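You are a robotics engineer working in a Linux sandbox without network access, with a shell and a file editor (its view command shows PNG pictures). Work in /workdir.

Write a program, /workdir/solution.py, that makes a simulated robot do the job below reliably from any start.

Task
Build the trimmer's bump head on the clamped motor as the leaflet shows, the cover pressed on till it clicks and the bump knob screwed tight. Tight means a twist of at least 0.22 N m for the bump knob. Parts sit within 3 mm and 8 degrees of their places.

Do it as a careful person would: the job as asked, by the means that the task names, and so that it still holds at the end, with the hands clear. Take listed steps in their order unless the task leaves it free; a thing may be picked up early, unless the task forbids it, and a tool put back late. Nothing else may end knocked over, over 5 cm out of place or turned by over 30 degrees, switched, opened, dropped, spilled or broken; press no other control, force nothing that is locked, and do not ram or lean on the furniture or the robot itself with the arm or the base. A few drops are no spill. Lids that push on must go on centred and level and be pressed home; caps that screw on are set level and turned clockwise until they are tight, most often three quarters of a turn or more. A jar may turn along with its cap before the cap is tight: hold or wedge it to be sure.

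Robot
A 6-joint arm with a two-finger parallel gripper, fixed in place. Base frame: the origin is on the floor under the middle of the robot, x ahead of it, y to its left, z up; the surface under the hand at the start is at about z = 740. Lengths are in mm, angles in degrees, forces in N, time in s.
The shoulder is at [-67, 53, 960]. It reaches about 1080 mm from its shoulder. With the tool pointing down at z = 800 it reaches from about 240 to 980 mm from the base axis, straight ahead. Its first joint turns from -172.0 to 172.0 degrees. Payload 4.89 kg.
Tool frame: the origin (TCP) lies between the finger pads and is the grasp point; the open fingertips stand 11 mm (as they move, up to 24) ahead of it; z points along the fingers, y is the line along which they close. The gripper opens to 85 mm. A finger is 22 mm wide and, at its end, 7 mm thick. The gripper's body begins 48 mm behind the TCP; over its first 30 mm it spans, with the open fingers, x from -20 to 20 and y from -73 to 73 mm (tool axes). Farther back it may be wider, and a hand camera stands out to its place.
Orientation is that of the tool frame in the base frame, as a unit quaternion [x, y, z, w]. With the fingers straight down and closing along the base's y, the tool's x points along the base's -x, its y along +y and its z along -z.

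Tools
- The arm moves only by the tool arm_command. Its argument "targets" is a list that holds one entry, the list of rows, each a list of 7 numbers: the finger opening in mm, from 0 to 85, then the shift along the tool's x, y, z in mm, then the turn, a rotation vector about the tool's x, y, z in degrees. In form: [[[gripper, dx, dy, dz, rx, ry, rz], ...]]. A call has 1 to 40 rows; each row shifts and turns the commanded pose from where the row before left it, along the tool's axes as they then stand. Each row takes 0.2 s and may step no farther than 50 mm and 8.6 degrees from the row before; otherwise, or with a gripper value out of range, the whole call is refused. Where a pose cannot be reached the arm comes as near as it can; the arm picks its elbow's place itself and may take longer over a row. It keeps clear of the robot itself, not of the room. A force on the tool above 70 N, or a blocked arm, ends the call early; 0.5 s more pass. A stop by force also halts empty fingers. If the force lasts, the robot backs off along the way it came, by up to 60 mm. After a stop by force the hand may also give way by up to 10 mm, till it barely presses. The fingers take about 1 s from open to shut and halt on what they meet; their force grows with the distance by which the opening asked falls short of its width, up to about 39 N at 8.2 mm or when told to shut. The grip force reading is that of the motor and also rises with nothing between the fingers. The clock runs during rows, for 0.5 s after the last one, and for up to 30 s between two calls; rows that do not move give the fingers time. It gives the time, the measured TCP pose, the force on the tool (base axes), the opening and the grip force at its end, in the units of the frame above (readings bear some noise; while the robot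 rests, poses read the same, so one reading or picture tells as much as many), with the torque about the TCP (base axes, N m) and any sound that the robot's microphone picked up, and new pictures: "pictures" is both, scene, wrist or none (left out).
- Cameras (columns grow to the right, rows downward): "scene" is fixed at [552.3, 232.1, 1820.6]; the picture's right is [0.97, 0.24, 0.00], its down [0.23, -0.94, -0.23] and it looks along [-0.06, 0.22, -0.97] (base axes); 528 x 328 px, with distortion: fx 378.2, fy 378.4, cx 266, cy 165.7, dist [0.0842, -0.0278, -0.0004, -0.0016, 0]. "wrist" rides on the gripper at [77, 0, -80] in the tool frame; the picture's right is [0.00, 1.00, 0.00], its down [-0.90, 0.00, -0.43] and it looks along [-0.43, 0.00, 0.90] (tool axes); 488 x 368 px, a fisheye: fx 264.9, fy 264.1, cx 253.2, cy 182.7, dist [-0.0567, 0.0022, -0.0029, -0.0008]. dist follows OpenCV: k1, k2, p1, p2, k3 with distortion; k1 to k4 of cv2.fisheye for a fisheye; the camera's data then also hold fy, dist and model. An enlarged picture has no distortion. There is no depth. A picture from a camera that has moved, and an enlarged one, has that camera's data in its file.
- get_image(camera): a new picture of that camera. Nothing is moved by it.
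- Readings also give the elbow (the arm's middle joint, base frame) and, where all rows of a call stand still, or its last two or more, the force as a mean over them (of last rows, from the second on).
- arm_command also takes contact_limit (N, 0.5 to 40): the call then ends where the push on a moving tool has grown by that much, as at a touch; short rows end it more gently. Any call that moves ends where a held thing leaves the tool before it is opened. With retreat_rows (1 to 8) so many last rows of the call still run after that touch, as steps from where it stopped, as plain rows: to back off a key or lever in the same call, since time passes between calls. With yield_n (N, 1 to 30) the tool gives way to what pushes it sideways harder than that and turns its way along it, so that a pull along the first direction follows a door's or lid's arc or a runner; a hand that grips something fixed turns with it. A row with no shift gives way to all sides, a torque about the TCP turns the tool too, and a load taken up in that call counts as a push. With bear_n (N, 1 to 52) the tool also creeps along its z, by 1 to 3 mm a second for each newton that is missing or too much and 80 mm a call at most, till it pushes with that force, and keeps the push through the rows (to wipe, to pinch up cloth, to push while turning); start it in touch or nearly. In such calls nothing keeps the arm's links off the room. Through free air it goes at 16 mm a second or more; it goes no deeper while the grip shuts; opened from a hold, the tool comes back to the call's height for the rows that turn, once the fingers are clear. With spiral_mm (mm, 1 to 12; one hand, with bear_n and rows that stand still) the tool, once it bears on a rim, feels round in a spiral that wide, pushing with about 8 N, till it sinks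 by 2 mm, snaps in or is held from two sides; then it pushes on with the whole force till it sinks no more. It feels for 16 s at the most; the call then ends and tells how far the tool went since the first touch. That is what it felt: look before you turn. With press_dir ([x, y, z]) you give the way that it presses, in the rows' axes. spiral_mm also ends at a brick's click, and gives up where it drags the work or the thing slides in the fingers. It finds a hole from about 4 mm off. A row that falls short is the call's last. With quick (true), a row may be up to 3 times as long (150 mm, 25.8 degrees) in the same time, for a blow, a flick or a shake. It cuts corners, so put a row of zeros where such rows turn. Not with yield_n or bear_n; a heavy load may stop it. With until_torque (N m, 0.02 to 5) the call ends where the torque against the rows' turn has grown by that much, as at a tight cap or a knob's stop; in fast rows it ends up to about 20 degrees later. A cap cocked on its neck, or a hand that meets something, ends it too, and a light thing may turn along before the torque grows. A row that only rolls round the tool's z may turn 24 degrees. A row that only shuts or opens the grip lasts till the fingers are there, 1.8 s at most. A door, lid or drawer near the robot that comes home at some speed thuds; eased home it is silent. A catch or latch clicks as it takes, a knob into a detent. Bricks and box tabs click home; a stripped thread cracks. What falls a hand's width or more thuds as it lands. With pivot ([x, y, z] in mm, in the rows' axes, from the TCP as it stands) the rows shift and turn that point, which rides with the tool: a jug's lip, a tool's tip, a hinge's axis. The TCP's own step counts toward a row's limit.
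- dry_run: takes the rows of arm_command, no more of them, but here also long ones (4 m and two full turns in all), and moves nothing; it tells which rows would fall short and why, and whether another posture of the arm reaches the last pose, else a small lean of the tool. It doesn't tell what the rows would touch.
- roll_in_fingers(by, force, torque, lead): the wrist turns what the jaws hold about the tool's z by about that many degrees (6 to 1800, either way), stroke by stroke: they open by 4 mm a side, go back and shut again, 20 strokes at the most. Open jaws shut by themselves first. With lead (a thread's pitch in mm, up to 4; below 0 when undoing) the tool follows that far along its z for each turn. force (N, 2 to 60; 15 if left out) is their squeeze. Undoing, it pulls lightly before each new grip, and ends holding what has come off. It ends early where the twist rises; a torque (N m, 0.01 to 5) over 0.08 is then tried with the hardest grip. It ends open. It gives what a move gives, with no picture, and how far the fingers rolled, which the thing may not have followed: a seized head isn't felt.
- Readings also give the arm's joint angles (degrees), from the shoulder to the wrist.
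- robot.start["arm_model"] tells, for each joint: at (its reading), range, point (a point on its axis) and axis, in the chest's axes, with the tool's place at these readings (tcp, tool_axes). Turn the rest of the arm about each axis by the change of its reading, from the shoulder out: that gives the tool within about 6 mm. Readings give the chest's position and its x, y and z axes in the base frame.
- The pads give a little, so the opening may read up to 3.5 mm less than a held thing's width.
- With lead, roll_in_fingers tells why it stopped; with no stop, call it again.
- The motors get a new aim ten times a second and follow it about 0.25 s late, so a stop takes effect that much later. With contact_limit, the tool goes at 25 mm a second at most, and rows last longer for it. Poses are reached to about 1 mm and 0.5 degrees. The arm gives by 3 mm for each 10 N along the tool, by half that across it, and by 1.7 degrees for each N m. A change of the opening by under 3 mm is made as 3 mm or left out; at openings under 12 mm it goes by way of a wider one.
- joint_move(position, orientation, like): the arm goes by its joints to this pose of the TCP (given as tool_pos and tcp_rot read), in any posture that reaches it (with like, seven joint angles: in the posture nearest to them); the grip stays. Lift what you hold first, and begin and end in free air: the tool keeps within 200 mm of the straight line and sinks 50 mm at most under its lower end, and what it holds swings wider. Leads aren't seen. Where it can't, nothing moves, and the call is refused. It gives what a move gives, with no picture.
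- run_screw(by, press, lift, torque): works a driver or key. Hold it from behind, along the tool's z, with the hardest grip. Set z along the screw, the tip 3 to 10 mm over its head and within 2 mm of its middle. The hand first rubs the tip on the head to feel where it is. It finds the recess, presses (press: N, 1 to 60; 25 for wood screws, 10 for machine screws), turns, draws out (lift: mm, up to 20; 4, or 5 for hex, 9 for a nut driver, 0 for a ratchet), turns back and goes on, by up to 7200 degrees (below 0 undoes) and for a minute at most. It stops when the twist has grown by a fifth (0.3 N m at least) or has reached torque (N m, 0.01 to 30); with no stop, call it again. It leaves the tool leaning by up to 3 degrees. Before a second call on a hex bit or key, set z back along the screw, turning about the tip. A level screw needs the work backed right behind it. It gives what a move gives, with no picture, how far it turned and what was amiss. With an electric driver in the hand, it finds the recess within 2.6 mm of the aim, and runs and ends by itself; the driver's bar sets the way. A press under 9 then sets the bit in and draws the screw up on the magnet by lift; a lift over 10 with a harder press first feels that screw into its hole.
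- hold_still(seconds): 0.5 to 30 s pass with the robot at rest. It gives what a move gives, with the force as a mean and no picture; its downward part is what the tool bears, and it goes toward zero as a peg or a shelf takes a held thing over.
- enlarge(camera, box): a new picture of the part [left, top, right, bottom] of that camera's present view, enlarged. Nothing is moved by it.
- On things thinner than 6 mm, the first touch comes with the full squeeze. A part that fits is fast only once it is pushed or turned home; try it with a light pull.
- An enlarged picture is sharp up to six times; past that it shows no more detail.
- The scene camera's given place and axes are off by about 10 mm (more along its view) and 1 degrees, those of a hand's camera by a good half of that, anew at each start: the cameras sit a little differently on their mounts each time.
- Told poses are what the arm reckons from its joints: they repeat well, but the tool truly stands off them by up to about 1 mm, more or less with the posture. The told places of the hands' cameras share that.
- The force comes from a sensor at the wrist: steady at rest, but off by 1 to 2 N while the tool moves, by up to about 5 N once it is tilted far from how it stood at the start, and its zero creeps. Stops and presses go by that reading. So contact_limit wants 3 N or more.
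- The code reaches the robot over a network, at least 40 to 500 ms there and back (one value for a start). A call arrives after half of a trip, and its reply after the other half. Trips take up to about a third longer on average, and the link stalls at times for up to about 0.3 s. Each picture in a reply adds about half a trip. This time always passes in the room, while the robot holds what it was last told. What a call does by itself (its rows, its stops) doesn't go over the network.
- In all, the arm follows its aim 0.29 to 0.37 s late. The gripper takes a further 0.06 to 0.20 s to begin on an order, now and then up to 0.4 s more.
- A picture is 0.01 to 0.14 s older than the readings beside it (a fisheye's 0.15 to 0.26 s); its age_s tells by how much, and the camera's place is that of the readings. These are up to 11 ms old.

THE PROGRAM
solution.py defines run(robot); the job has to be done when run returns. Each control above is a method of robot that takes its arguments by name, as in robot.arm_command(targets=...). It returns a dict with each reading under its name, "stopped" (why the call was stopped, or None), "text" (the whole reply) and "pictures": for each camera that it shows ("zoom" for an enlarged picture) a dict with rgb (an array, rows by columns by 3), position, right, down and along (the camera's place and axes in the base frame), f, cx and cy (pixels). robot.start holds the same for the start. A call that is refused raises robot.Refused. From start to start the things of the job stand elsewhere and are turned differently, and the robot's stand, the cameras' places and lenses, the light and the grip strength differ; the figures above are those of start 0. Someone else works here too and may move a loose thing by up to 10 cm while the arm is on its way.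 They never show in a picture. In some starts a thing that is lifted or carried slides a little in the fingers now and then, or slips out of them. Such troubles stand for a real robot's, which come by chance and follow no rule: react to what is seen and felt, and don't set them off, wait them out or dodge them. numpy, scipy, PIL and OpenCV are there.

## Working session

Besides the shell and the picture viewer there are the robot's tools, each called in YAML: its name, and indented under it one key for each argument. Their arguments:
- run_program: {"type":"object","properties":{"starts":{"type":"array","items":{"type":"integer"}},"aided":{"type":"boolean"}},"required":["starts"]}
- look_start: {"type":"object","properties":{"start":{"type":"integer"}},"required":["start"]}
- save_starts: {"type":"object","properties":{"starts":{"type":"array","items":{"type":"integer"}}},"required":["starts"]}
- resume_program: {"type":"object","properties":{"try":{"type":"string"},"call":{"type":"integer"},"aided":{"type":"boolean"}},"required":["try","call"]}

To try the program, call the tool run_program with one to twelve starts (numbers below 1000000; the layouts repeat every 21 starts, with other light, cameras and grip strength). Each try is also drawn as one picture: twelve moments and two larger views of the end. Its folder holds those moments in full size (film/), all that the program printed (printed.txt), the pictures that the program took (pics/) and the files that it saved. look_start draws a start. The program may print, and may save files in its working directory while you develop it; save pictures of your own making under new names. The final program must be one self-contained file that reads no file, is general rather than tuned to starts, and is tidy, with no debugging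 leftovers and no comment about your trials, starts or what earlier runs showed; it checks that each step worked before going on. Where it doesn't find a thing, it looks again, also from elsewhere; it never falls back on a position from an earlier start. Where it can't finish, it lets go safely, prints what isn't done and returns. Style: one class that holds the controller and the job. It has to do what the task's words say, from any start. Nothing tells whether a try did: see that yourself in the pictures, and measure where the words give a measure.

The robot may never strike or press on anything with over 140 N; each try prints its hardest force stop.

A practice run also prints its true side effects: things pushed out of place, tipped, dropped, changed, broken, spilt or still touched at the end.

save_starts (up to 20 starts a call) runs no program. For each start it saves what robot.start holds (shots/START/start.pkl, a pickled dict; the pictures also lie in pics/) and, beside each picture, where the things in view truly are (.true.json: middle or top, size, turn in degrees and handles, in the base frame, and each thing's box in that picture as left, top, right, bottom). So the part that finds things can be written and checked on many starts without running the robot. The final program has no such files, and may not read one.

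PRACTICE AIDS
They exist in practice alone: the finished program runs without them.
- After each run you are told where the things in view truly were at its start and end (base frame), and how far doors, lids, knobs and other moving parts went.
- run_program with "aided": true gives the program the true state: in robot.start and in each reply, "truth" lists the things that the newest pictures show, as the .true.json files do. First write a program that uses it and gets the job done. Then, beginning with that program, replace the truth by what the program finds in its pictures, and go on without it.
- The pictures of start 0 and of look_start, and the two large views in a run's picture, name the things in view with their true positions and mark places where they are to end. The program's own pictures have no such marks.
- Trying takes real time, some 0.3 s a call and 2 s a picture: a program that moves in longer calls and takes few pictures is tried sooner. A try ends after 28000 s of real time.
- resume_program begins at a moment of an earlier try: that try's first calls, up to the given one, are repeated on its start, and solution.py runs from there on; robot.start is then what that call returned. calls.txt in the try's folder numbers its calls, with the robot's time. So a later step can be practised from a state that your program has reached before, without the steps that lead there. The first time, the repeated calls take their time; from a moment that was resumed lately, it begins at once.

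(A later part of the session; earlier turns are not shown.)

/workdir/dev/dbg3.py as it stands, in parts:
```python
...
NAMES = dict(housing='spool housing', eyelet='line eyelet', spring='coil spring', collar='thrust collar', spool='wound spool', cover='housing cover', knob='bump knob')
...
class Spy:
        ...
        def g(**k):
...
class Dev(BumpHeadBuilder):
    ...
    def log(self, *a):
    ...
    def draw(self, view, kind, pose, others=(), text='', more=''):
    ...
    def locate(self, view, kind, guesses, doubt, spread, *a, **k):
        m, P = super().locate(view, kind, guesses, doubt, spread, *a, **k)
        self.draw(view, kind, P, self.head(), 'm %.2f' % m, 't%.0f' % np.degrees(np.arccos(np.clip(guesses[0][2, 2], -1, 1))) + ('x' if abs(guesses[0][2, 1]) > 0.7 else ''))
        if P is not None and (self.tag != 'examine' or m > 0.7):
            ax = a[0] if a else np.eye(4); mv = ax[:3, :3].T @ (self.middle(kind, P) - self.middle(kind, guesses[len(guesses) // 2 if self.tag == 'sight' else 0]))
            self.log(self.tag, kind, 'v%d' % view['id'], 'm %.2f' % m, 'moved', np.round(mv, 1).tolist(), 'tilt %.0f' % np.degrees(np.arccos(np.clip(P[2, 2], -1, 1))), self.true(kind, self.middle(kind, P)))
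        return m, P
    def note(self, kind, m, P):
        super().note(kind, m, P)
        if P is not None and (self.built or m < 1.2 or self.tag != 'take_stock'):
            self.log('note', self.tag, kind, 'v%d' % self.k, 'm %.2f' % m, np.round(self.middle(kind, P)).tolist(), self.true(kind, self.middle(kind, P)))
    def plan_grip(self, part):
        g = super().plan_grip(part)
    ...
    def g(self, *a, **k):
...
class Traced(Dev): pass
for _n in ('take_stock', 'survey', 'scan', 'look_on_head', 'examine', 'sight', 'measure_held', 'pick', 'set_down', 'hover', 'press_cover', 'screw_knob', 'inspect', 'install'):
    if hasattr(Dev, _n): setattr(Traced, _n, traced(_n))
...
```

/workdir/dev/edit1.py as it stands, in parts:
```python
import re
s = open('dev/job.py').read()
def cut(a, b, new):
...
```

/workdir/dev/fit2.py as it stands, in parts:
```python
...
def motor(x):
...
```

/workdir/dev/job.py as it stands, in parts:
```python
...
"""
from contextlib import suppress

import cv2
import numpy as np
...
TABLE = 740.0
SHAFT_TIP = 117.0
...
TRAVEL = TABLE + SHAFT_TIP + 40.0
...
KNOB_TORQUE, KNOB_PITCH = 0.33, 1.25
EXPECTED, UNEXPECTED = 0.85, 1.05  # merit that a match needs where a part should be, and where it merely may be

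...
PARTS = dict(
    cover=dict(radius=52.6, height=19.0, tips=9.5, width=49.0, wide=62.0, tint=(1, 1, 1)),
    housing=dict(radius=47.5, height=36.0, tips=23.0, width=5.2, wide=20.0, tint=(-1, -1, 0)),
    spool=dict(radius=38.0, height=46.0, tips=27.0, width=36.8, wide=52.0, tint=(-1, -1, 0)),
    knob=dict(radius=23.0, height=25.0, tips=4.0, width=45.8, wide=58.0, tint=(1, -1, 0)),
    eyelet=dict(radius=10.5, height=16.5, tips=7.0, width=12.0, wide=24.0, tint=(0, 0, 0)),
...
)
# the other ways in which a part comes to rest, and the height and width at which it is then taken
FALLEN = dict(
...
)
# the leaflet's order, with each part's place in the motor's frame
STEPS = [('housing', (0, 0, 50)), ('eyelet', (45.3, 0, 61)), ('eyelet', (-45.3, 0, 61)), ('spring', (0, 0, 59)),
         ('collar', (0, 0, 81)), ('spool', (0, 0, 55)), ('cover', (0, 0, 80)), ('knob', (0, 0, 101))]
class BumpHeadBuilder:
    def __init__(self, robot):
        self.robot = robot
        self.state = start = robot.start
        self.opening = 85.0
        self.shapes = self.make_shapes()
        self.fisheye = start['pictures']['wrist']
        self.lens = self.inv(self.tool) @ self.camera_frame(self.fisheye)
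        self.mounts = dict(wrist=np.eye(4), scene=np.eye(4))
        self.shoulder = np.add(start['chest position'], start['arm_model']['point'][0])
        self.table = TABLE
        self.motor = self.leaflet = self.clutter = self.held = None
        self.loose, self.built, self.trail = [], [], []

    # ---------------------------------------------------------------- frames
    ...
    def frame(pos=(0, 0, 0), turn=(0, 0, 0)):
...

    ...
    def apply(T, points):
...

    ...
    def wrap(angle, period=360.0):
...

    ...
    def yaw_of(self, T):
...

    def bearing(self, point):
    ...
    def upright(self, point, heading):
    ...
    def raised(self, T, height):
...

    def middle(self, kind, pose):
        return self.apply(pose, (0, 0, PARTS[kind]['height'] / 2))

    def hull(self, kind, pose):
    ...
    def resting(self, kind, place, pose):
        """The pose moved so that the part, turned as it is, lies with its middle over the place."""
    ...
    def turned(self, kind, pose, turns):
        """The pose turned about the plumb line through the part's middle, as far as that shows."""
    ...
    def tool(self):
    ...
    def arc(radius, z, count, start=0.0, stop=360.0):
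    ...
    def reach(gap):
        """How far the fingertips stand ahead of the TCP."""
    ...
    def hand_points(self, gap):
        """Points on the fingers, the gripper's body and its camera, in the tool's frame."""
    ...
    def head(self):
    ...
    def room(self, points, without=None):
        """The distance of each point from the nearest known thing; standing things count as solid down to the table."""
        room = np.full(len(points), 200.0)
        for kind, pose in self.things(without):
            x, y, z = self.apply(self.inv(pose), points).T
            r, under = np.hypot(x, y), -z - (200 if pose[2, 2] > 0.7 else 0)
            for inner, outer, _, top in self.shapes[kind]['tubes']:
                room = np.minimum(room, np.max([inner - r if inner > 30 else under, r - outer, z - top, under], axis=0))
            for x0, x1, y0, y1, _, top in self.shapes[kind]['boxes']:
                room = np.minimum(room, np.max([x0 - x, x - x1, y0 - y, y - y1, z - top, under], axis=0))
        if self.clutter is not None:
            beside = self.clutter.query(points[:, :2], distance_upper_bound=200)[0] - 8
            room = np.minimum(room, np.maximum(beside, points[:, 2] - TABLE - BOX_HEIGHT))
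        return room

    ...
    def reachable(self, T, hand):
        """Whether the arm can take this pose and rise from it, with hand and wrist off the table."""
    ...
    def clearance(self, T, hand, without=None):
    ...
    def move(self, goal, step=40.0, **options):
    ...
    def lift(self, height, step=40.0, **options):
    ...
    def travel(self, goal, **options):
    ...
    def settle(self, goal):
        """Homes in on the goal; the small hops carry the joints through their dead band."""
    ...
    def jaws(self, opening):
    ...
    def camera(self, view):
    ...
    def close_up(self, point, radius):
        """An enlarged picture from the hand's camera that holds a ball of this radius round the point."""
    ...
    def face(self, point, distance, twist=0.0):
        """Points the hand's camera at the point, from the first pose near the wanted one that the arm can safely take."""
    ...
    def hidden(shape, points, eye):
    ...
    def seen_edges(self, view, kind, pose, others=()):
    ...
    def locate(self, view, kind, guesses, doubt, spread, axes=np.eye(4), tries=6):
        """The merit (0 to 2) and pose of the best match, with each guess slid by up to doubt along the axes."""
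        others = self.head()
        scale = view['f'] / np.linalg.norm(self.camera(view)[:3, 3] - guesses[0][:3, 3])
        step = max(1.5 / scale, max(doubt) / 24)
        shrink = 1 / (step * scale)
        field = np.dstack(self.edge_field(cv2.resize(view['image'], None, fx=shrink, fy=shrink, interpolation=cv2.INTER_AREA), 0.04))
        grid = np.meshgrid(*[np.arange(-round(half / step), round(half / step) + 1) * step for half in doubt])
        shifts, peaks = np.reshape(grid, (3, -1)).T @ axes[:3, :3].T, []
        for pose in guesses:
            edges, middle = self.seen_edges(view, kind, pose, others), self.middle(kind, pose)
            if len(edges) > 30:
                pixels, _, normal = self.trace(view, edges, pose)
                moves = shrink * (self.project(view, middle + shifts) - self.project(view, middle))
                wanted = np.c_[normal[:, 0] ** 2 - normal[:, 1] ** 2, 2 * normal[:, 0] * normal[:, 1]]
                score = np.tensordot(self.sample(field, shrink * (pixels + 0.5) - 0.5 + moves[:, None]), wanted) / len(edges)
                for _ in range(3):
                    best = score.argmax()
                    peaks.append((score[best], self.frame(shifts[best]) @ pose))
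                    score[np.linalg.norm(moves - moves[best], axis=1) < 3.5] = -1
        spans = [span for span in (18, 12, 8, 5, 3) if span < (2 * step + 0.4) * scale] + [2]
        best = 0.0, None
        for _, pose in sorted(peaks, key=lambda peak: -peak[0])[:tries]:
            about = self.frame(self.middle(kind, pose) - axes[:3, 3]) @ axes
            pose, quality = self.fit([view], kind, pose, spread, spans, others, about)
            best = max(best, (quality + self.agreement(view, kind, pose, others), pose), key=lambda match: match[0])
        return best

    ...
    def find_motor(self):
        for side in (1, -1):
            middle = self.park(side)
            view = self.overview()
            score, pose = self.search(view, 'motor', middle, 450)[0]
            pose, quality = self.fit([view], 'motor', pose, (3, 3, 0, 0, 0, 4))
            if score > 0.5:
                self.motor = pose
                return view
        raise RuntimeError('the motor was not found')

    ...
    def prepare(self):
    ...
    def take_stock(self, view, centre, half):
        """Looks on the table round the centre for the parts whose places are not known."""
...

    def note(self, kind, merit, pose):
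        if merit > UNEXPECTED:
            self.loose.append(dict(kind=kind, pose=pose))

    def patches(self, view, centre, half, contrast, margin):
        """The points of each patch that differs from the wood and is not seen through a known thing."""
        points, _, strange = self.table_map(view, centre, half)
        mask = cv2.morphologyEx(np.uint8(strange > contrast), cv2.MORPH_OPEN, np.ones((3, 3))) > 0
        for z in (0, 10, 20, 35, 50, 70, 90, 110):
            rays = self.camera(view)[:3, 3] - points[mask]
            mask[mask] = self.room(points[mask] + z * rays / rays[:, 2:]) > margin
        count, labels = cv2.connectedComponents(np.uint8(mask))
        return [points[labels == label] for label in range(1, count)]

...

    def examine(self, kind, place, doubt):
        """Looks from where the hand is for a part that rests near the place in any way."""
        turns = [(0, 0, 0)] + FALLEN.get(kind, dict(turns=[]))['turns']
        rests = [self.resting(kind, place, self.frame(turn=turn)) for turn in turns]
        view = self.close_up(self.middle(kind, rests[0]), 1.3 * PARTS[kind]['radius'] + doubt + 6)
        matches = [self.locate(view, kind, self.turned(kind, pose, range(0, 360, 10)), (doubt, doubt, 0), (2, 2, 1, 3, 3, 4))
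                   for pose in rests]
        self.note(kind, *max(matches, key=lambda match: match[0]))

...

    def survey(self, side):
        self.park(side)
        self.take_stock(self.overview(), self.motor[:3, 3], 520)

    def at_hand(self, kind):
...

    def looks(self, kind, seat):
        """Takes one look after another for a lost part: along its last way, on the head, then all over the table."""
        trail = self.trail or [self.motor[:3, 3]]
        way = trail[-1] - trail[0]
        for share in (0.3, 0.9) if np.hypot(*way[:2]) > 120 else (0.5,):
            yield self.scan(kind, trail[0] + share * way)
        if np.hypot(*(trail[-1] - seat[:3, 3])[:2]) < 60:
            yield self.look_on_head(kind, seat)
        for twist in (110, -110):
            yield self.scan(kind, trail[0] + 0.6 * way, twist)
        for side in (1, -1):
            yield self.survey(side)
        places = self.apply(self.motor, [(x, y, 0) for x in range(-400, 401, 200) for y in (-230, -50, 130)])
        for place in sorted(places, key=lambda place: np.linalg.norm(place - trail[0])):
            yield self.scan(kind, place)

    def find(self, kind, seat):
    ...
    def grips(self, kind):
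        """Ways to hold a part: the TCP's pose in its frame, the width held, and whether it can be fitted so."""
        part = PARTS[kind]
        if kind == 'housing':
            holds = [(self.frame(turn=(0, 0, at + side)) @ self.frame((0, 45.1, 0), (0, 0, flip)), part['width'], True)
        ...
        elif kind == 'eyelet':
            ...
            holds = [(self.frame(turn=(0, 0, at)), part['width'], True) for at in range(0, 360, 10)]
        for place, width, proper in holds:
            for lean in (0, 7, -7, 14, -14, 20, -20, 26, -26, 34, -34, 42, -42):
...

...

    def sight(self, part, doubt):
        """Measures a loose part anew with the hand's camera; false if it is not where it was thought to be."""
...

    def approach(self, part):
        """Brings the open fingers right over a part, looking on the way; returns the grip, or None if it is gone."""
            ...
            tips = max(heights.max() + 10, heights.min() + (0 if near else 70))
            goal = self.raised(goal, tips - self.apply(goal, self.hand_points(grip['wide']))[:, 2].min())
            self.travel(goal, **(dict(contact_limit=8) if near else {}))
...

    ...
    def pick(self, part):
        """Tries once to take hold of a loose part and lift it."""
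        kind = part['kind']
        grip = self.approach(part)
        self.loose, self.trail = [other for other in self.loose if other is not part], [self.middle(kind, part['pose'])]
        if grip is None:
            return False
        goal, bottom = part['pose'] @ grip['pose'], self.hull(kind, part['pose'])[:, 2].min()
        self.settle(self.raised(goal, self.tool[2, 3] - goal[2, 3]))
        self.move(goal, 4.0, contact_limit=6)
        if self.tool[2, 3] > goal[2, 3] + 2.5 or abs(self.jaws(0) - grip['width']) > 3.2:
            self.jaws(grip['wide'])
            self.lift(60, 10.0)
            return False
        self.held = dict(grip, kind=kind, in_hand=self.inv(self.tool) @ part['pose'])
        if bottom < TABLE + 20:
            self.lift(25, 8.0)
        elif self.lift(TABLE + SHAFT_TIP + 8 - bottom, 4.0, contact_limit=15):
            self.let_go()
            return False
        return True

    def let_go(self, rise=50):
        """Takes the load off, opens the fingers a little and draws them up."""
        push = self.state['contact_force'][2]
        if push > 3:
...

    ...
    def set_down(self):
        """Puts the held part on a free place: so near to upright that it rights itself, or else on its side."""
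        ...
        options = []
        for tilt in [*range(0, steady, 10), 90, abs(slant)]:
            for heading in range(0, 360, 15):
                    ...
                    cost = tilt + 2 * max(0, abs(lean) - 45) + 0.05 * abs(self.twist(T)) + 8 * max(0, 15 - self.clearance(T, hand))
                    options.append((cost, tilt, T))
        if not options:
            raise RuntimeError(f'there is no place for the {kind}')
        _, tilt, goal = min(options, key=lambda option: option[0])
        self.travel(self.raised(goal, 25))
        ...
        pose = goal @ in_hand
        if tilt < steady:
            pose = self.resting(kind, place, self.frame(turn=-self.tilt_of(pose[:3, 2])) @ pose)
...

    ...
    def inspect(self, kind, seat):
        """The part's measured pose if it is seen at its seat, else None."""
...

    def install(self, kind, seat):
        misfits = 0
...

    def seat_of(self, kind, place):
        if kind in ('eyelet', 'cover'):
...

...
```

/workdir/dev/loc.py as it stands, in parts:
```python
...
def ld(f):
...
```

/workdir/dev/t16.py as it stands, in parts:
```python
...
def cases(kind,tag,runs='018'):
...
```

View /workdir/v/a.png

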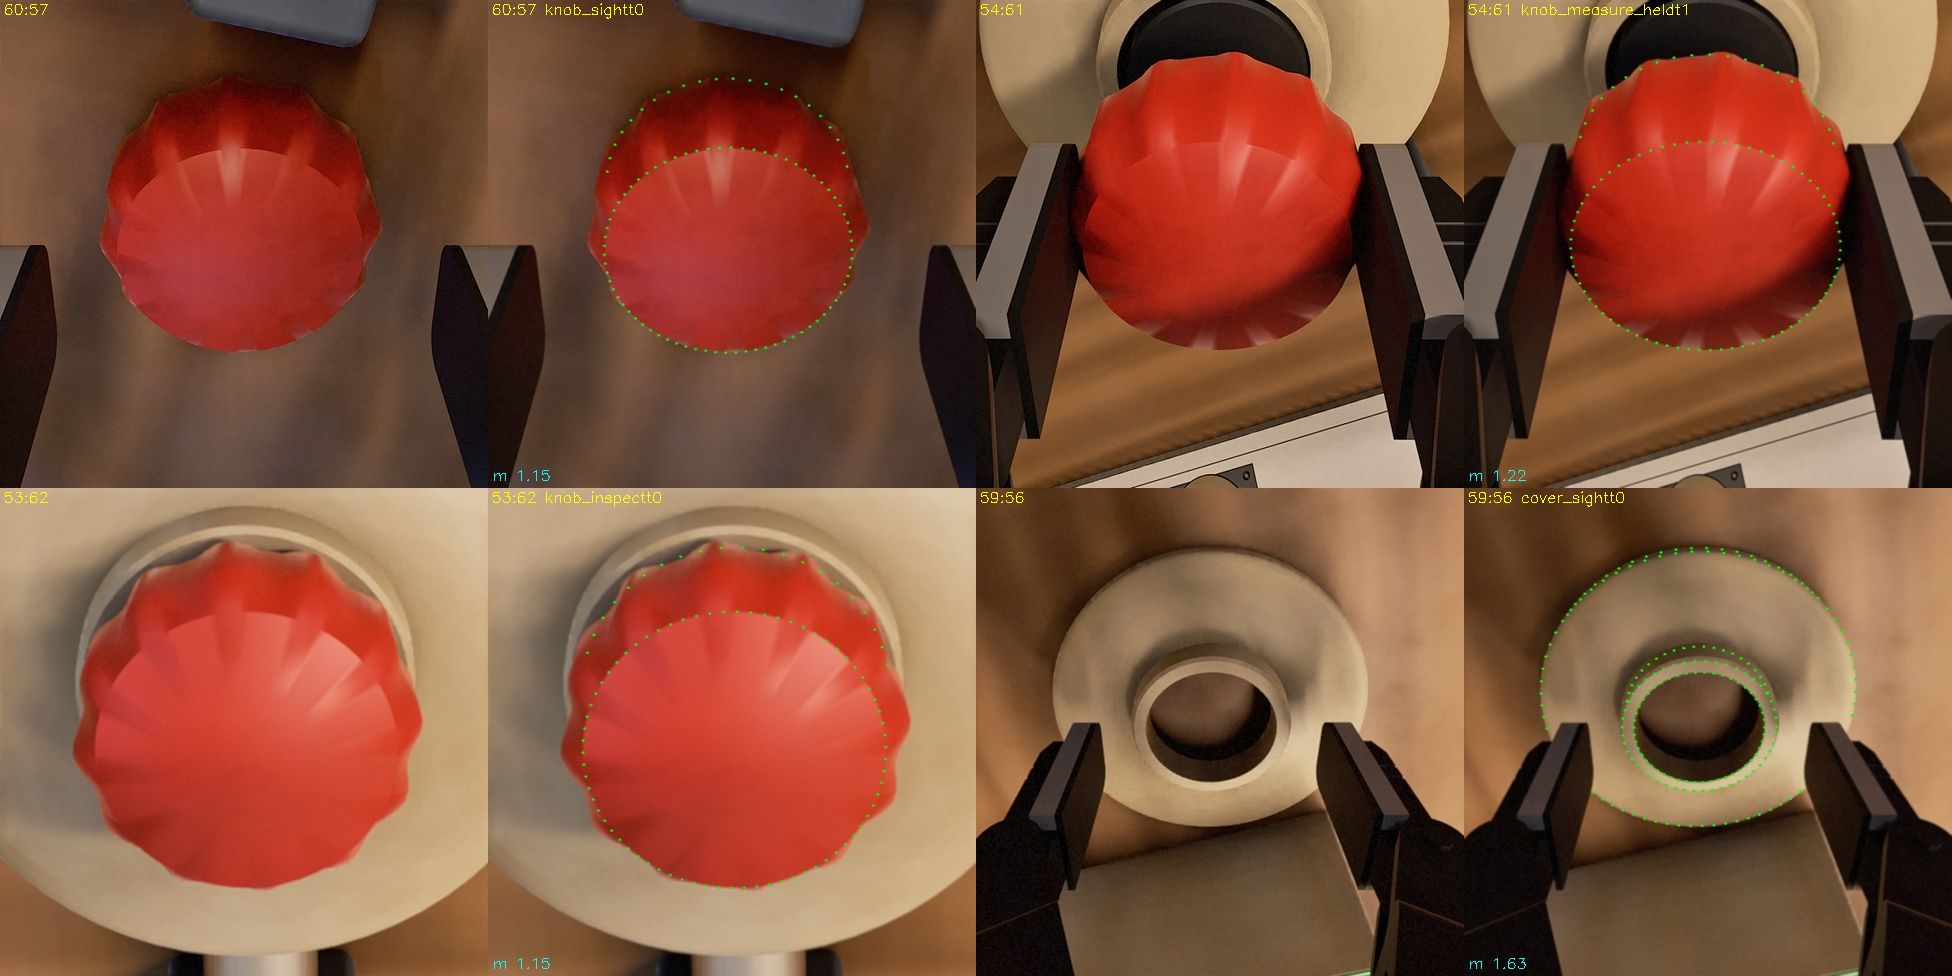

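```bash
cd /workdir && python3 - <<'EOF'
s=open('dev/job.py').read()
def sub(a,b,new):
    global s
    i=s.index(a); j=s.index(b,i); s=s[:i]+new+s[j:]
def rep(a,b):
    global s
    assert s.count(a)==1,(a,s.count(a)); s=s.replace(a,b)
sub("# the other ways in which","# the leaflet's order",'''# the height on a part, and the width, at which it is taken when it has fallen over
FALLEN = dict(spool=(11.0, 75.5), knob=(9.0, 45.8), eyelet=(10.0, 12.0), collar=(4.5, 23.9), spring=(12.0, 19.6))
''')
rep("        self.loose, self.built, self.trail = [], [], []\n","        self.loose, self.built, self.trail, self.vain = [], [], [], []\n")
rep("""    def middle(self, kind, pose):""","""    def along(self, T, way, height):
        return self.frame(way * height / way[2]) @ T

    def middle(self, kind, pose):""")
sub("    def note(self","    def patches",'''    def note(self, kind, merit, pose):
        """Lists a find, unless the hand has twice gone to that place in vain."""
        if merit > UNEXPECTED and sum(np.linalg.norm(self.middle(kind, pose) - place) < 8 for place in self.vain) < 2:
            self.loose.append(dict(kind=kind, pose=pose))

''')
sub("    def examine(self","    def survey",'''    def rests(self, kind):
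        """The ways in which a part may come to rest: small ones lie flat, large ones may also lean on something."""
        tilts = (0, 90) if PARTS[kind]['radius'] < 15 else range(0, 61 if kind == 'housing' else 181, 10)
        spins = dict(eyelet=(0, 90), housing=(0, 45, 90, 135)).get(kind, (0,))
        return [self.frame(turn=(0, tilt, 0)) @ self.frame(turn=(0, 0, spin)) for tilt in tilts for spin in spins if tilt or not spin]

    def examine(self, kind, place, doubt):
        """Looks from where the hand is for a part that rests near the place in any way."""
        rests = [self.resting(kind, place, rest) for rest in self.rests(kind)]
        view = self.close_up(self.middle(kind, rests[0]), 1.3 * PARTS[kind]['radius'] + doubt + 6)
        best = 0.0, None
        for pose in rests:
            match = self.locate(view, kind, self.turned(kind, pose, range(0, 360, 10)), (doubt, doubt, 0), (2, 2, 1, 3, 3, 4))
            best = max(best, match, key=lambda match: match[0])
            if best[0] > CERTAIN:
                break
        self.note(kind, *best)

    def scan(self, kind, place, twist=0.0):
        """Looks over the table round the place with the hand's camera."""
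        place, size = (*place[:2], self.table), PARTS[kind]
        if not self.face(place, 310, twist):
            return
        view = self.close_up(place, 200)
        self.take_stock(view, place, 170)
        part = self.at_hand(kind)
        if part:
            self.forget(part)
            self.examine(kind, part['pose'][:3, 3], 8 + size['radius'] / 4)
        patches = [patch for patch in self.patches(view, place, 260, 5, 4) if 0.1 < len(patch) / size['radius'] ** 2 < 4]
        for middle in sorted((patch.mean(axis=0) for patch in patches), key=lambda middle: np.linalg.norm(middle - place))[:6]:
            if not self.at_hand(kind):
                ray = self.camera(view)[:3, 3] - middle
                self.examine(kind, (*(middle + ray * size['height'] / 2 / ray[2])[:2], self.table), 10 + size['radius'] / 2)

    def look_on_head(self, kind, seat):
        """Looks for a part that has stuck on or above its seat."""
        if self.face(self.apply(self.motor, (0, 0, 85)), 200):
            view = self.close_up((*seat[:2, 3], TABLE + 95), PARTS[kind]['radius'] + 30)
            poses = [self.raised(seat, rise) for rise in np.arange(0, self.table + SHAFT_TIP - seat[2, 3], 4)]
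            guesses = [guess for pose in poses for guess in self.turned(kind, pose, range(0, 180, 6))]
            self.note(kind, *self.locate(view, kind, guesses, (4, 4, 0), (2, 2, 3, 4, 4, 4), tries=12))

    def look_round_head(self, kind, twist):
        """Looks, patch by patch, for a part that lies in the housing or close to the motor."""
        if not self.face(self.apply(self.motor, (0, 0, 30)), 250, twist):
            return
        inside = self.arc(25, 53, 6)[:6 * (PARTS[kind]['radius'] < 15), :3]
        eye = (self.tool @ self.lens)[:3, 3]
        for place in self.apply(self.motor, np.vstack([inside, self.arc(68, 2, 10)[:, :3]])):
            top = place[None] + (0, 0, PARTS[kind]['height'])
            covered = any(self.hidden(self.shapes[name], self.apply(self.inv(T), top), self.apply(self.inv(T), eye))[0]
                          for name, T in self.head())
            if not covered and not self.at_hand(kind):
                self.examine(kind, place, 24 if place[2] < TABLE + 20 else 16)

''')
rep("EXPECTED, UNEXPECTED = 0.85, 1.05  # merit that a match needs where a part should be, and where it merely may be",
    "# merit that a match needs where a part should be, where it merely may be, and to end the search for a better one\nEXPECTED, UNEXPECTED, CERTAIN = 0.85, 1.05, 1.5")
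sub("    def looks(self","        for side in (1, -1):\n            yield self.survey",'''    def forget(self, part):
        self.loose = [other for other in self.loose if other is not part]

    def looks(self, kind, seat):
        """Takes one look after another for a lost part: along its last way, at the head, then all over the table."""
        trail = self.trail or [self.motor[:3, 3]]
        way, gap = trail[-1] - trail[0], np.hypot(*(trail[-1] - self.motor[:3, 3])[:2])
        for share in (0.3, 0.9) if np.hypot(*way[:2]) > 120 else (0.5,):
            yield self.scan(kind, trail[0] + share * way)
        if gap < 80:
            yield self.look_on_head(kind, seat)
        for twist in (0, 110, -110):
            if twist:
                yield self.scan(kind, trail[0] + 0.6 * way, twist)
            if gap < 200:
                yield self.look_round_head(kind, twist)
''')
sub("        for place, width, proper in holds:","    def sight(",'''        ways = [(0, 0), (6, 0), (6, -7), (6, 7)] if part['radius'] < 15 else [(0, 0)]
        for (place, width, proper), (tighter, shift) in product(holds, ways):
            for lean in (0, 7, -7, 14, -14, 20, -20, 26, -26, 34, -34, 42, -42):
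                sink = 11 * np.sin(np.radians(abs(lean))) if kind in ('collar', 'cover') else 5 * np.sin(np.radians(abs(lean)))
                tips = self.upright((shift, 0, part['tips'] + sink), 0) @ self.frame(turn=(0, lean, 0))
                pose = place @ tips @ self.frame((0.15 * lean, 0, -self.reach(width)))
                fits = proper and not (kind == 'knob' and lean) and not shift
                yield dict(pose=pose, width=width, wide=part['wide'] + width - part['width'] - tighter,
                           cost=0.4 * abs(lean) + 12 * (not fits) + tighter, proper=fits)

    def righting_grips(self, kind, pose):
        """Ways to hold a fallen part across the way that it has to be turned to stand again."""
        (height, width), up = FALLEN[kind], pose[2, :3]
        level = np.degrees(np.arctan2(up[1], up[0]))
        if kind == 'eyelet':
            level, width = 90 * round(level / 90), 17.0 if abs(up[0]) > 0.7 else width
        turns = range(0, 360, 90 if kind == 'eyelet' else 15) if up[2] < -0.98 else (level, level + 180)
        for at, lean, shift, margin in product(turns, range(-170, 171, 10), (0, -5, 5), (13, 6)):
            hold = self.upright((0, 0, height), at) @ self.frame(turn=(0, lean, 0))
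            if (pose @ hold)[2, 2] < -np.cos(np.radians(52)):
                yield dict(pose=hold @ self.frame((shift, 0, 5 - self.reach(width))), width=width, wide=min(85.0, width + margin),
                           cost=0.2 * abs(lean - 15) + abs(shift) - margin + 13, proper=False)

    def plan_grip(self, part):
        """The best grip, with the way along which the hand comes and goes: its own axis, but plumb over the head."""
        kind, pose = part['kind'], part['pose']
        best, hands, low = (np.inf, None), {}, self.hull(kind, pose)[:, 2].min() < TABLE + 20
        for grip in self.righting_grips(kind, pose) if pose[2, 2] < 0.7 and kind in FALLEN else self.grips(kind):
            T = pose @ grip['pose']
            cost, way = grip['cost'] + 0.02 * abs(self.twist(T)), -T[:3, 2] if low else np.array([0, 0, 1.0])
            if grip['wide'] not in hands:
                hands[grip['wide']] = self.hand_points(grip['wide'])
            if cost < best[0] and way[2] > 0.4 and self.reachable(T, hands[grip['wide']]):
                room = min(self.clearance(self.along(T, way, rise), hands[grip['wide']], part) for rise in (0, 20, 45))
                cost += 0.3 * max(0, 15 - room) + 4 * max(0, 4 - room) + 10 * max(0, 1 - room)
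                best = min(best, (cost, dict(grip, room=room, way=way, low=low)), key=lambda item: item[0])
        if best[1] is None:
            raise RuntimeError(f'the {kind} is out of reach')
        return best[1]

''')
rep("from contextlib import suppress\n","from contextlib import suppress\nfrom itertools import product\n")
rep("goal = self.raised(goal, tips - self.apply(goal","goal = self.along(goal, grip['way'], tips - self.apply(goal")
sub("        grip = self.approach(part)","    def let_go",'''        grip = self.approach(part)
        self.forget(part)
        middle = self.middle(kind, part['pose'])
        if grip is None:
            self.vain, self.trail = self.vain + [middle], self.trail or [middle]
            return False
        goal, way, self.trail = part['pose'] @ grip['pose'], grip['way'], [middle]
        self.settle(self.along(goal, way, self.tool[2, 3] - goal[2, 3]))
        self.move(goal, 4.0, contact_limit=6)
        if self.tool[2, 3] > goal[2, 3] + 4.5 or abs(self.jaws(0) - grip['width']) > 3.2:
            self.jaws(grip['wide'])
            self.move(self.along(self.tool, way, 60), 10.0)
            return False
        self.held = dict(grip, kind=kind, in_hand=self.inv(self.tool) @ part['pose'])
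        if grip['low']:
            self.move(self.along(self.tool, way, 25), 8.0)
        elif self.lift(TABLE + SHAFT_TIP + 8 - self.hull(kind, part['pose'])[:, 2].min(), 4.0, contact_limit=15):
            self.let_go()
            return False
        return True

''')
rep("""        others = self.head()
        scale =""","""        others = self.head()
        screens = others if max(doubt) <= 10 else ()
        scale =""")
rep("edges, middle = self.seen_edges(view, kind, pose, others), self.middle(kind, pose)","edges, middle = self.seen_edges(view, kind, pose, screens), self.middle(kind, pose)")
sub("    def install(self","    def seat_of",'''    def attempt(self, kind, seat):
        """Fetches the part and tries to fit it: true if it is on, false if it would not go, None if it did not come to that."""
        if self.held:
            self.set_down()
        part = self.find(kind, seat)
        if kind not in ('cover', 'knob') and np.linalg.norm((part['pose'] - seat)[:3, 3]) < 2.8:
            self.forget(part)
            return True
        return self.put_on(kind, seat) if self.pick(part) and self.held['proper'] else None

    def install(self, kind, seat):
        misfits = 0
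        for _ in range(16):
            try:
                fitted = self.attempt(kind, seat)
                pose = self.inspect(kind, seat) if fitted else None
                if pose is not None:
                    self.built.append(dict(kind=kind, pose=pose))
                    self.trail, self.vain = [], []
                    return
                misfits += fitted is not None
            except InterruptedError as trouble:
                print(f'Trouble with the {kind}: {trouble}.')
                self.lift(20, 10.0)
            if misfits > 3:
                break
        raise RuntimeError(f'the {kind} could not be fitted')

''')
open('dev/job.py','w').write(s)
EOF
cat > dev/drop.py <<'EOF'

class Dropper(Traced):
    """Lets each part go once on its way to the head, to practise the recovery."""
    drop = None
    def put_on(self, kind, seat):
        if self.drop is not None:
            d, self.drop = self.drop, None
            way = (self.tool @ self.held['in_hand'] - seat)[:2, 3]; way /= np.linalg.norm(way)
            a = self.rng.uniform(-0.5, 0.5); way = np.array([[np.cos(a), -np.sin(a)], [np.sin(a), np.cos(a)]]) @ way
            pose = self.tool @ self.held['in_hand']
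            pose = self.frame((*(seat[:2, 3] + d * way), self.table + (100 if kind == 'eyelet' else 131)), (0, 0, self.yaw_of(pose) + self.wrap(self.bearing(seat[:3, 3]) - self.bearing(pose[:3, 3]))))
            self.travel(pose @ self.inv(self.held['in_hand']))
            held, self.held = self.held, None
            self.trail.append(pose[:3, 3])
            self.jaws(min(85, held['width'] + 25)); self.state = self.robot.hold_still(seconds=1.0)
            self.log('DROP', kind, 'd %.0f' % d)
            self.face(self.apply(self.motor, (0, 0, 30)), 330); self.tag = 'dropped'; self.close_up(self.apply(self.motor, (0, 0, 30)), 200); self.tag = 'install'
            for t in self.robot.last_truth:
                if t['name'] == NAMES[kind]:
                    q = self.apply(self.inv(self.motor), t['centre'])
                    self.log('LANDED', kind, 'v%d' % self.k, 'r %.0f z %.0f tilt %s' % (np.hypot(*q[:2]), q[2], t['tilt']), np.round(q[:2]))
            raise InterruptedError('let go')
        return super().put_on(kind, seat)
    def build(self):
        global LIMIT
        self.rng = np.random.default_rng(int(abs(self.robot.start['pictures']['scene']['rgb'].astype(np.int64).sum())))
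        self.prepare()
        skip = set()
        for kind, place in STEPS:
            if kind in skip: continue
            R = PARTS[kind]['radius']
            if self.rng.random() < CHANCE[kind]:
                self.drop = self.rng.uniform(4, dict(eyelet=25, housing=80).get(kind, 45 + R))
            LIMIT = self.robot.n + 260
            try:
                self.install(kind, self.seat_of(kind, place))
                self.log('RESULT', kind, 'ok')
            except Exception as e:
                LIMIT += 60; self.depth = 0
                self.log('RESULT', kind, 'FAILED', repr(e) if isinstance(e, (RuntimeError, TimeoutError)) else traceback.format_exc())
                if kind == 'housing': return
                if kind == 'spring': skip.add('collar')
                try:
                    if self.held: self.set_down()
                except Exception: self.held = None
                self.lift(max(1, TRAVEL - self.tool[2, 3])); self.trail = []; self.drop = None
CHANCE = dict(housing=0.3, eyelet=0.4, spring=0.7, collar=0.7, spool=0.8, cover=0.8, knob=0.8)
def run(robot):
    b = Dropper(Spy(robot))
    try:
        b.build()
        print('built', len(b.built), 'calls', b.robot.n)
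    except Exception:
        print(traceback.format_exc())
EOF
python3 - <<'EOF'
s=open('/workdir/dev/dbg3.py').read()
s=s.replace("""        self.draw(view, kind, P, self.head(), 'm %.2f' % m, 't%.0f' % np.degrees(np.arccos(np.clip(guesses[0][2, 2], -1, 1))) + ('x' if abs(guesses[0][2, 1]) > 0.7 else ''))
        if P is not None and (self.tag != 'examine' or m > 0.7):""","""        if self.tag == 'examine':
            self.last_view = view
            return m, P
        self.draw(view, kind, P, self.head(), 'm %.2f' % m)
        if P is not None:""")
s=s.replace("""        super().note(kind, m, P)
        if P is not None and (self.built or m < 1.2 or self.tag != 'take_stock'):
            self.log('note', self.tag, kind, 'v%d' % self.k, 'm %.2f' % m, np.round(self.middle(kind, P)).tolist(),""","""        super().note(kind, m, P)
        if self.tag == 'examine': self.draw(self.last_view, kind, P, self.head(), 'm %.2f' % m)
        if P is not None and (self.built or m < 1.2 or self.tag != 'take_stock'):
            self.log('note', self.tag, kind, 'v%d' % self.k, 'm %.2f' % m, 'tilt %.0f' % np.degrees(np.arccos(np.clip(P[2, 2], -1, 1))), np.round(self.middle(kind, P)).tolist(),""")
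s=s.replace("'look_on_head', ","'look_on_head', 'look_round_head', ")
open('/workdir/dev/dbg3.py','w').write(s)
EOF
cat > dev/t19.py <<'EOF'
from t16 import *
# plan_grip timing and choice on saved states
for n,b,v in list(cases('eyelet','sight'))[::9]+list(cases('collar','sight'))[::6]:
    part=b.at_hand(STEPS[len(b.built)][0]); t0=time.time(); g=b.plan_grip(part)
    print(n,part['kind'],'%.1fs'%(time.time()-t0),{k:np.round(x,1) for k,x in g.items() if k!='pose'})
b,v=ld('runs/018_start59/view_042.pkl')
for kind,tilt,spin in (('collar',0,0),('spring',0,0),('spring',90,0),('eyelet',0,0),('eyelet',90,0),('eyelet',90,90)):
    for place in ((0,31,53),(22,-10,53),(0,-50,4),(50,0,4)):
        part=dict(kind=kind,pose=b.resting(kind,b.apply(b.motor,place),b.frame(turn=(0,0,30))@b.frame(turn=(0,tilt,0))@b.frame(turn=(0,0,spin))))
        t0=time.time(); g=b.plan_grip(part); T=part['pose']@g['pose']
        print(kind,tilt,spin,place,'%.1fs'%(time.time()-t0),'room %.1f wide %.0f proper %s tooltilt %.0f'%(g['room'],g['wide'],g['proper'],np.degrees(np.arccos(-T[2,2]))))
for kind in ('spool','spring','housing'):
    t0=time.time(); b.__class__=Fake; b.v=v; b.examine(kind,b.at_hand('collar')['pose'][:3,3],24); print(kind,time.time()-t0,b.res[0])
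EOF
python3 dev/t19.py
```

```text
Traceback (most recent call last):
  File "/workdir/dev/t19.py", line 5, in <module>
    print(n,part['kind'],'%.1fs'%(time.time()-t0),{k:np.round(x,1) for k,x in g.items() if k!='pose'})
                                                     ~~~~~~~~^^^^^
numpy._core._exceptions._UFuncOutputCastingError: Cannot cast ufunc 'multiply' output from dtype('float64') to dtype('bool') with casting rule 'same_kind'
```

```bash
cd /workdir && sed -i 's/np.round(x,1) for k,x/np.round(1.0*x,1).tolist() for k,x/' dev/t19.py && python3 dev/t19.py
```

```text
52:26 eyelet 0.0s {'width': 12.0, 'wide': 24.0, 'cost': 0.0, 'proper': 1.0, 'room': 17.3, 'way': [-0.0, 0.0, 1.0], 'low': 1.0}
53:32 eyelet 0.1s {'width': 12.0, 'wide': 18.0, 'cost': 34.8, 'proper': 0.0, 'room': 13.8, 'way': [0.3, -0.6, 0.7], 'low': 1.0}
55:31 eyelet 0.0s {'width': 12.0, 'wide': 24.0, 'cost': 0.0, 'proper': 1.0, 'room': 3.8, 'way': [0.0, -0.0, 1.0], 'low': 1.0}
57:29 eyelet 0.0s {'width': 12.0, 'wide': 24.0, 'cost': 0.0, 'proper': 1.0, 'room': 54.7, 'way': [-0.0, -0.0, 1.0], 'low': 1.0}
59:32 eyelet 0.0s {'width': 12.0, 'wide': 24.0, 'cost': 0.0, 'proper': 1.0, 'room': 17.9, 'way': [-0.0, 0.0, 1.0], 'low': 1.0}
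61:32 eyelet 0.0s {'width': 12.0, 'wide': 24.0, 'cost': 0.0, 'proper': 1.0, 'room': 36.7, 'way': [-0.0, 0.0, 1.0], 'low': 1.0}
52:44 collar 0.4s {'width': 23.9, 'wide': 36.0, 'cost': 0.0, 'proper': 1.0, 'room': 12.7, 'way': [0.0, -0.0, 1.0], 'low': 1.0}
54:41 collar 0.1s {'width': 23.9, 'wide': 36.0, 'cost': 0.0, 'proper': 1.0, 'room': 19.3, 'way': [-0.0, -0.0, 1.0], 'low': 1.0}
57:43 collar 0.1s {'width': 23.9, 'wide': 36.0, 'cost': 0.0, 'proper': 1.0, 'room': 48.6, 'way': [-0.0, -0.0, 1.0], 'low': 1.0}
60:41 collar 0.1s {'width': 23.9, 'wide': 36.0, 'cost': 0.0, 'proper': 1.0, 'room': 42.7, 'way': [-0.0, -0.0, 1.0], 'low': 1.0}
collar 0 0 (0, 31, 53) 3.7s room 0.3 wide 30 proper False tooltilt 0
collar 0 0 (22, -10, 53) 3.4s room 0.5 wide 30 proper True tooltilt 0
collar 0 0 (0, -50, 4) 3.9s room -1.7 wide 30 proper False tooltilt 7
collar 0 0 (50, 0, 4) 3.7s room -1.7 wide 30 proper False tooltilt 7
spring 0 0 (0, 31, 53) 3.2s room 1.4 wide 26 proper False tooltilt 0
spring 0 0 (22, -10, 53) 2.4s room 1.5 wide 26 proper True tooltilt 0
spring 0 0 (0, -50, 4) 3.7s room -1.7 wide 26 proper False tooltilt 0
spring 0 0 (50, 0, 4) 3.5s room -1.7 wide 26 proper False tooltilt 0
spring 90 0 (0, 31, 53) 0.1s room -1.5 wide 33 proper False tooltilt 20
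spring 90 0 (22, -10, 53) 0.2s room -5.8 wide 26 proper False tooltilt 10
spring 90 0 (0, -50, 4) 0.1s room -6.7 wide 33 proper False tooltilt 0
spring 90 0 (50, 0, 4) 0.1s room -18.5 wide 26 proper False tooltilt 30
eyelet 0 0 (0, 31, 53) 0.4s room -0.3 wide 23 proper False tooltilt 0
eyelet 0 0 (22, -10, 53) 0.2s room 1.3 wide 24 proper True tooltilt 0
eyelet 0 0 (0, -50, 4) 0.4s room -3.6 wide 23 proper False tooltilt 0
eyelet 0 0 (50, 0, 4) 0.4s room -3.5 wide 18 proper False tooltilt 0
eyelet 90 0 (0, 31, 53) 0.1s room -1.6 wide 30 proper False tooltilt 10
eyelet 90 0 (22, -10, 53) 0.2s room -5.4 wide 23 proper False tooltilt 0
eyelet 90 0 (0, -50, 4) 0.1s room -7.3 wide 30 proper False tooltilt 0
eyelet 90 0 (50, 0, 4) 0.1s room -16.9 wide 23 proper False tooltilt 10
eyelet 90 90 (0, 31, 53) 0.1s room -1.6 wide 25 proper False tooltilt 20
eyelet 90 90 (22, -10, 53) 0.2s room -3.5 wide 18 proper False tooltilt 0
eyelet 90 90 (0, -50, 4) 0.1s room -7.4 wide 25 proper False tooltilt 0
eyelet 90 90 (50, 0, 4) 0.1s room -14.6 wide 18 proper False tooltilt 20
spool 4.178447008132935 0.1364253236322987
spring 0.33605313301086426 0.4989345302948585
housing 6.376959562301636 0.29641628007476145
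```

```bash
cd /workdir && python3 - <<'EOF'
s=open('dev/job.py').read()
def sub(a,b,new):
    global s
    i=s.index(a); j=s.index(b,i); s=s[:i]+new+s[j:]
def rep(a,b):
    global s
    assert s.count(a)==1,(a,s.count(a)); s=s.replace(a,b)
rep('"""The distance of each point from the nearest known thing; standing things count as solid down to the table."""','"""The distance of each point from the nearest known thing; only the housing counts as hollow."""')
sub("            r, under = np.hypot","        if self.clutter is not None","""            r = np.hypot(x, y)
            for inner, outer, _, top in self.shapes[kind]['tubes']:
                room = np.minimum(room, np.max([inner - r if inner > 30 else -z, r - outer, z - top, -z], axis=0))
            for x0, x1, y0, y1, _, top in self.shapes[kind]['boxes']:
                room = np.minimum(room, np.max([x0 - x, x - x1, y0 - y, y - y1, z - top, -z], axis=0))
""")
sub("    def righting_grips","    def plan_grip",'''    def righting_grips(self, kind, pose):
        """Ways to hold a fallen part across the way that it has to be turned; a small one may be moved by its ends."""
        (height, width), up, size = FALLEN[kind], pose[2, :3], PARTS[kind]
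        level = np.degrees(np.arctan2(up[1], up[0]))
        if kind == 'eyelet':
            level, width = 90 * round(level / 90), 17.0 if abs(up[0]) > 0.7 else width
        turns = range(0, 360, 90 if kind == 'eyelet' else 15) if up[2] < -0.98 else (level, level + 180)
        holds = [(self.upright((0, 0, height), at), width, 0) for at in turns]
        if size['radius'] < 15:
            holds += [(self.frame((0, 0, size['height'] / 2), (0, 0, level)) @ self.frame(turn=(side, 0, 0)), size['height'], 25)
                      for side in (90, -90)]
        for (hold, width, cost), lean, shift, margin in product(holds, range(-170, 181, 10), (0, -5, 5), (13, 6)):
            hold = hold @ self.frame(turn=(0, lean, 0))
            slant = np.degrees(np.arccos(np.clip(-(pose @ hold)[2, 2], -1, 1)))
            if slant < 52:
                yield dict(pose=hold @ self.frame((shift, 0, 5 - self.reach(width))), width=width, wide=min(85.0, width + margin),
                           cost=cost + 0.2 * (slant if cost else abs(lean - 15)) + abs(shift) + 13 - margin, proper=False)

''')
rep("        for tilt in [*range(0, steady, 10), 90, abs(slant)]:","        for tilt in [*range(0, steady, 10), 90, abs(slant)] if abs(in_hand[1, 2]) < 0.7 else [abs(slant)]:")
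rep("options.append((cost, tilt, T))","options.append((cost, T))")
rep("        _, tilt, goal = min(options, key=lambda option: option[0])","        goal = min(options, key=lambda option: option[0])[1]")
rep("        if tilt < steady:","        if pose[2, 2] > np.cos(np.radians(steady)):")
open('dev/job.py','w').write(s)
EOF
python3 dev/t19.py | tail -28; grep -E "grip|set_down" runs/018_start5[37]/log.txt | cut -c1-150
```

```text
60:41 collar 0.1s {'width': 23.9, 'wide': 36.0, 'cost': 0.0, 'proper': 1.0, 'room': 42.7, 'way': [-0.0, -0.0, 1.0], 'low': 1.0}
collar 0 0 (0, 31, 53) 3.4s room 0.3 wide 30 proper False tooltilt 0
collar 0 0 (22, -10, 53) 3.1s room 0.5 wide 30 proper True tooltilt 0
collar 0 0 (0, -50, 4) 1.8s room 2.4 wide 36 proper True tooltilt 26
collar 0 0 (50, 0, 4) 2.4s room 2.4 wide 36 proper True tooltilt 26
spring 0 0 (0, 31, 53) 3.0s room 1.4 wide 26 proper False tooltilt 0
spring 0 0 (22, -10, 53) 2.3s room 1.5 wide 26 proper True tooltilt 0
spring 0 0 (0, -50, 4) 2.2s room 1.6 wide 32 proper True tooltilt 26
spring 0 0 (50, 0, 4) 2.7s room 1.6 wide 32 proper True tooltilt 26
spring 90 0 (0, 31, 53) 0.4s room -1.5 wide 33 proper False tooltilt 20
spring 90 0 (22, -10, 53) 0.4s room 2.8 wide 34 proper False tooltilt 0
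spring 90 0 (0, -50, 4) 0.4s room 1.5 wide 33 proper False tooltilt 30
spring 90 0 (50, 0, 4) 0.4s room 0.3 wide 34 proper False tooltilt 20
eyelet 0 0 (0, 31, 53) 0.4s room -0.3 wide 23 proper False tooltilt 0
eyelet 0 0 (22, -10, 53) 0.2s room 1.3 wide 24 proper True tooltilt 0
eyelet 0 0 (0, -50, 4) 0.3s room 5.0 wide 23 proper False tooltilt 26
eyelet 0 0 (50, 0, 4) 0.4s room 3.6 wide 18 proper False tooltilt 26
eyelet 90 0 (0, 31, 53) 0.5s room -1.7 wide 30 proper False tooltilt 20
eyelet 90 0 (22, -10, 53) 0.5s room 1.0 wide 30 proper False tooltilt 0
eyelet 90 0 (0, -50, 4) 0.3s room -0.5 wide 30 proper False tooltilt 20
eyelet 90 0 (50, 0, 4) 0.3s room -1.7 wide 30 proper False tooltilt 0
eyelet 90 90 (0, 31, 53) 0.5s room -1.6 wide 25 proper False tooltilt 20
eyelet 90 90 (22, -10, 53) 0.5s room 1.6 wide 22 proper False tooltilt 0
eyelet 90 90 (0, -50, 4) 0.4s room -0.0 wide 25 proper False tooltilt 20
eyelet 90 90 (50, 0, 4) 0.4s room -0.8 wide 30 proper False tooltilt 30
spool 3.9118499755859375 0.1364253236322987
spring 0.33426880836486816 0.4989345302948585
housing 6.617769956588745 0.29641628007476145
runs/018_start53/log.txt: 136.2 #96      grip eyelet twist -11 lean -7 room 0.0 proper False | z 909.8 gap 84.8
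runs/018_start53/log.txt: 141.5 #100      grip eyelet twist -12 lean -7 room -0.7 proper False | z 834.1 gap 28.8
runs/018_start53/log.txt: 168.6 #117    set_down -> None | z 822.0 gap 22.4
runs/018_start57/log.txt: 120.4 #78      grip eyelet twist -7 lean -7 room 8.8 proper False | z 908.1 gap 85.2
runs/018_start57/log.txt: 126.5 #82      grip eyelet twist -8 lean -7 room 8.9 proper False | z 834.2 gap 29.6
runs/018_start57/log.txt: 154.7 #98    set_down -> None | z 822.6 gap 22.0
```

```bash
cd /workdir && cat dev/job.py dev/dbg3.py dev/drop.py > solution.py && python3 -c "import solution"
```

```text
(no output)
```

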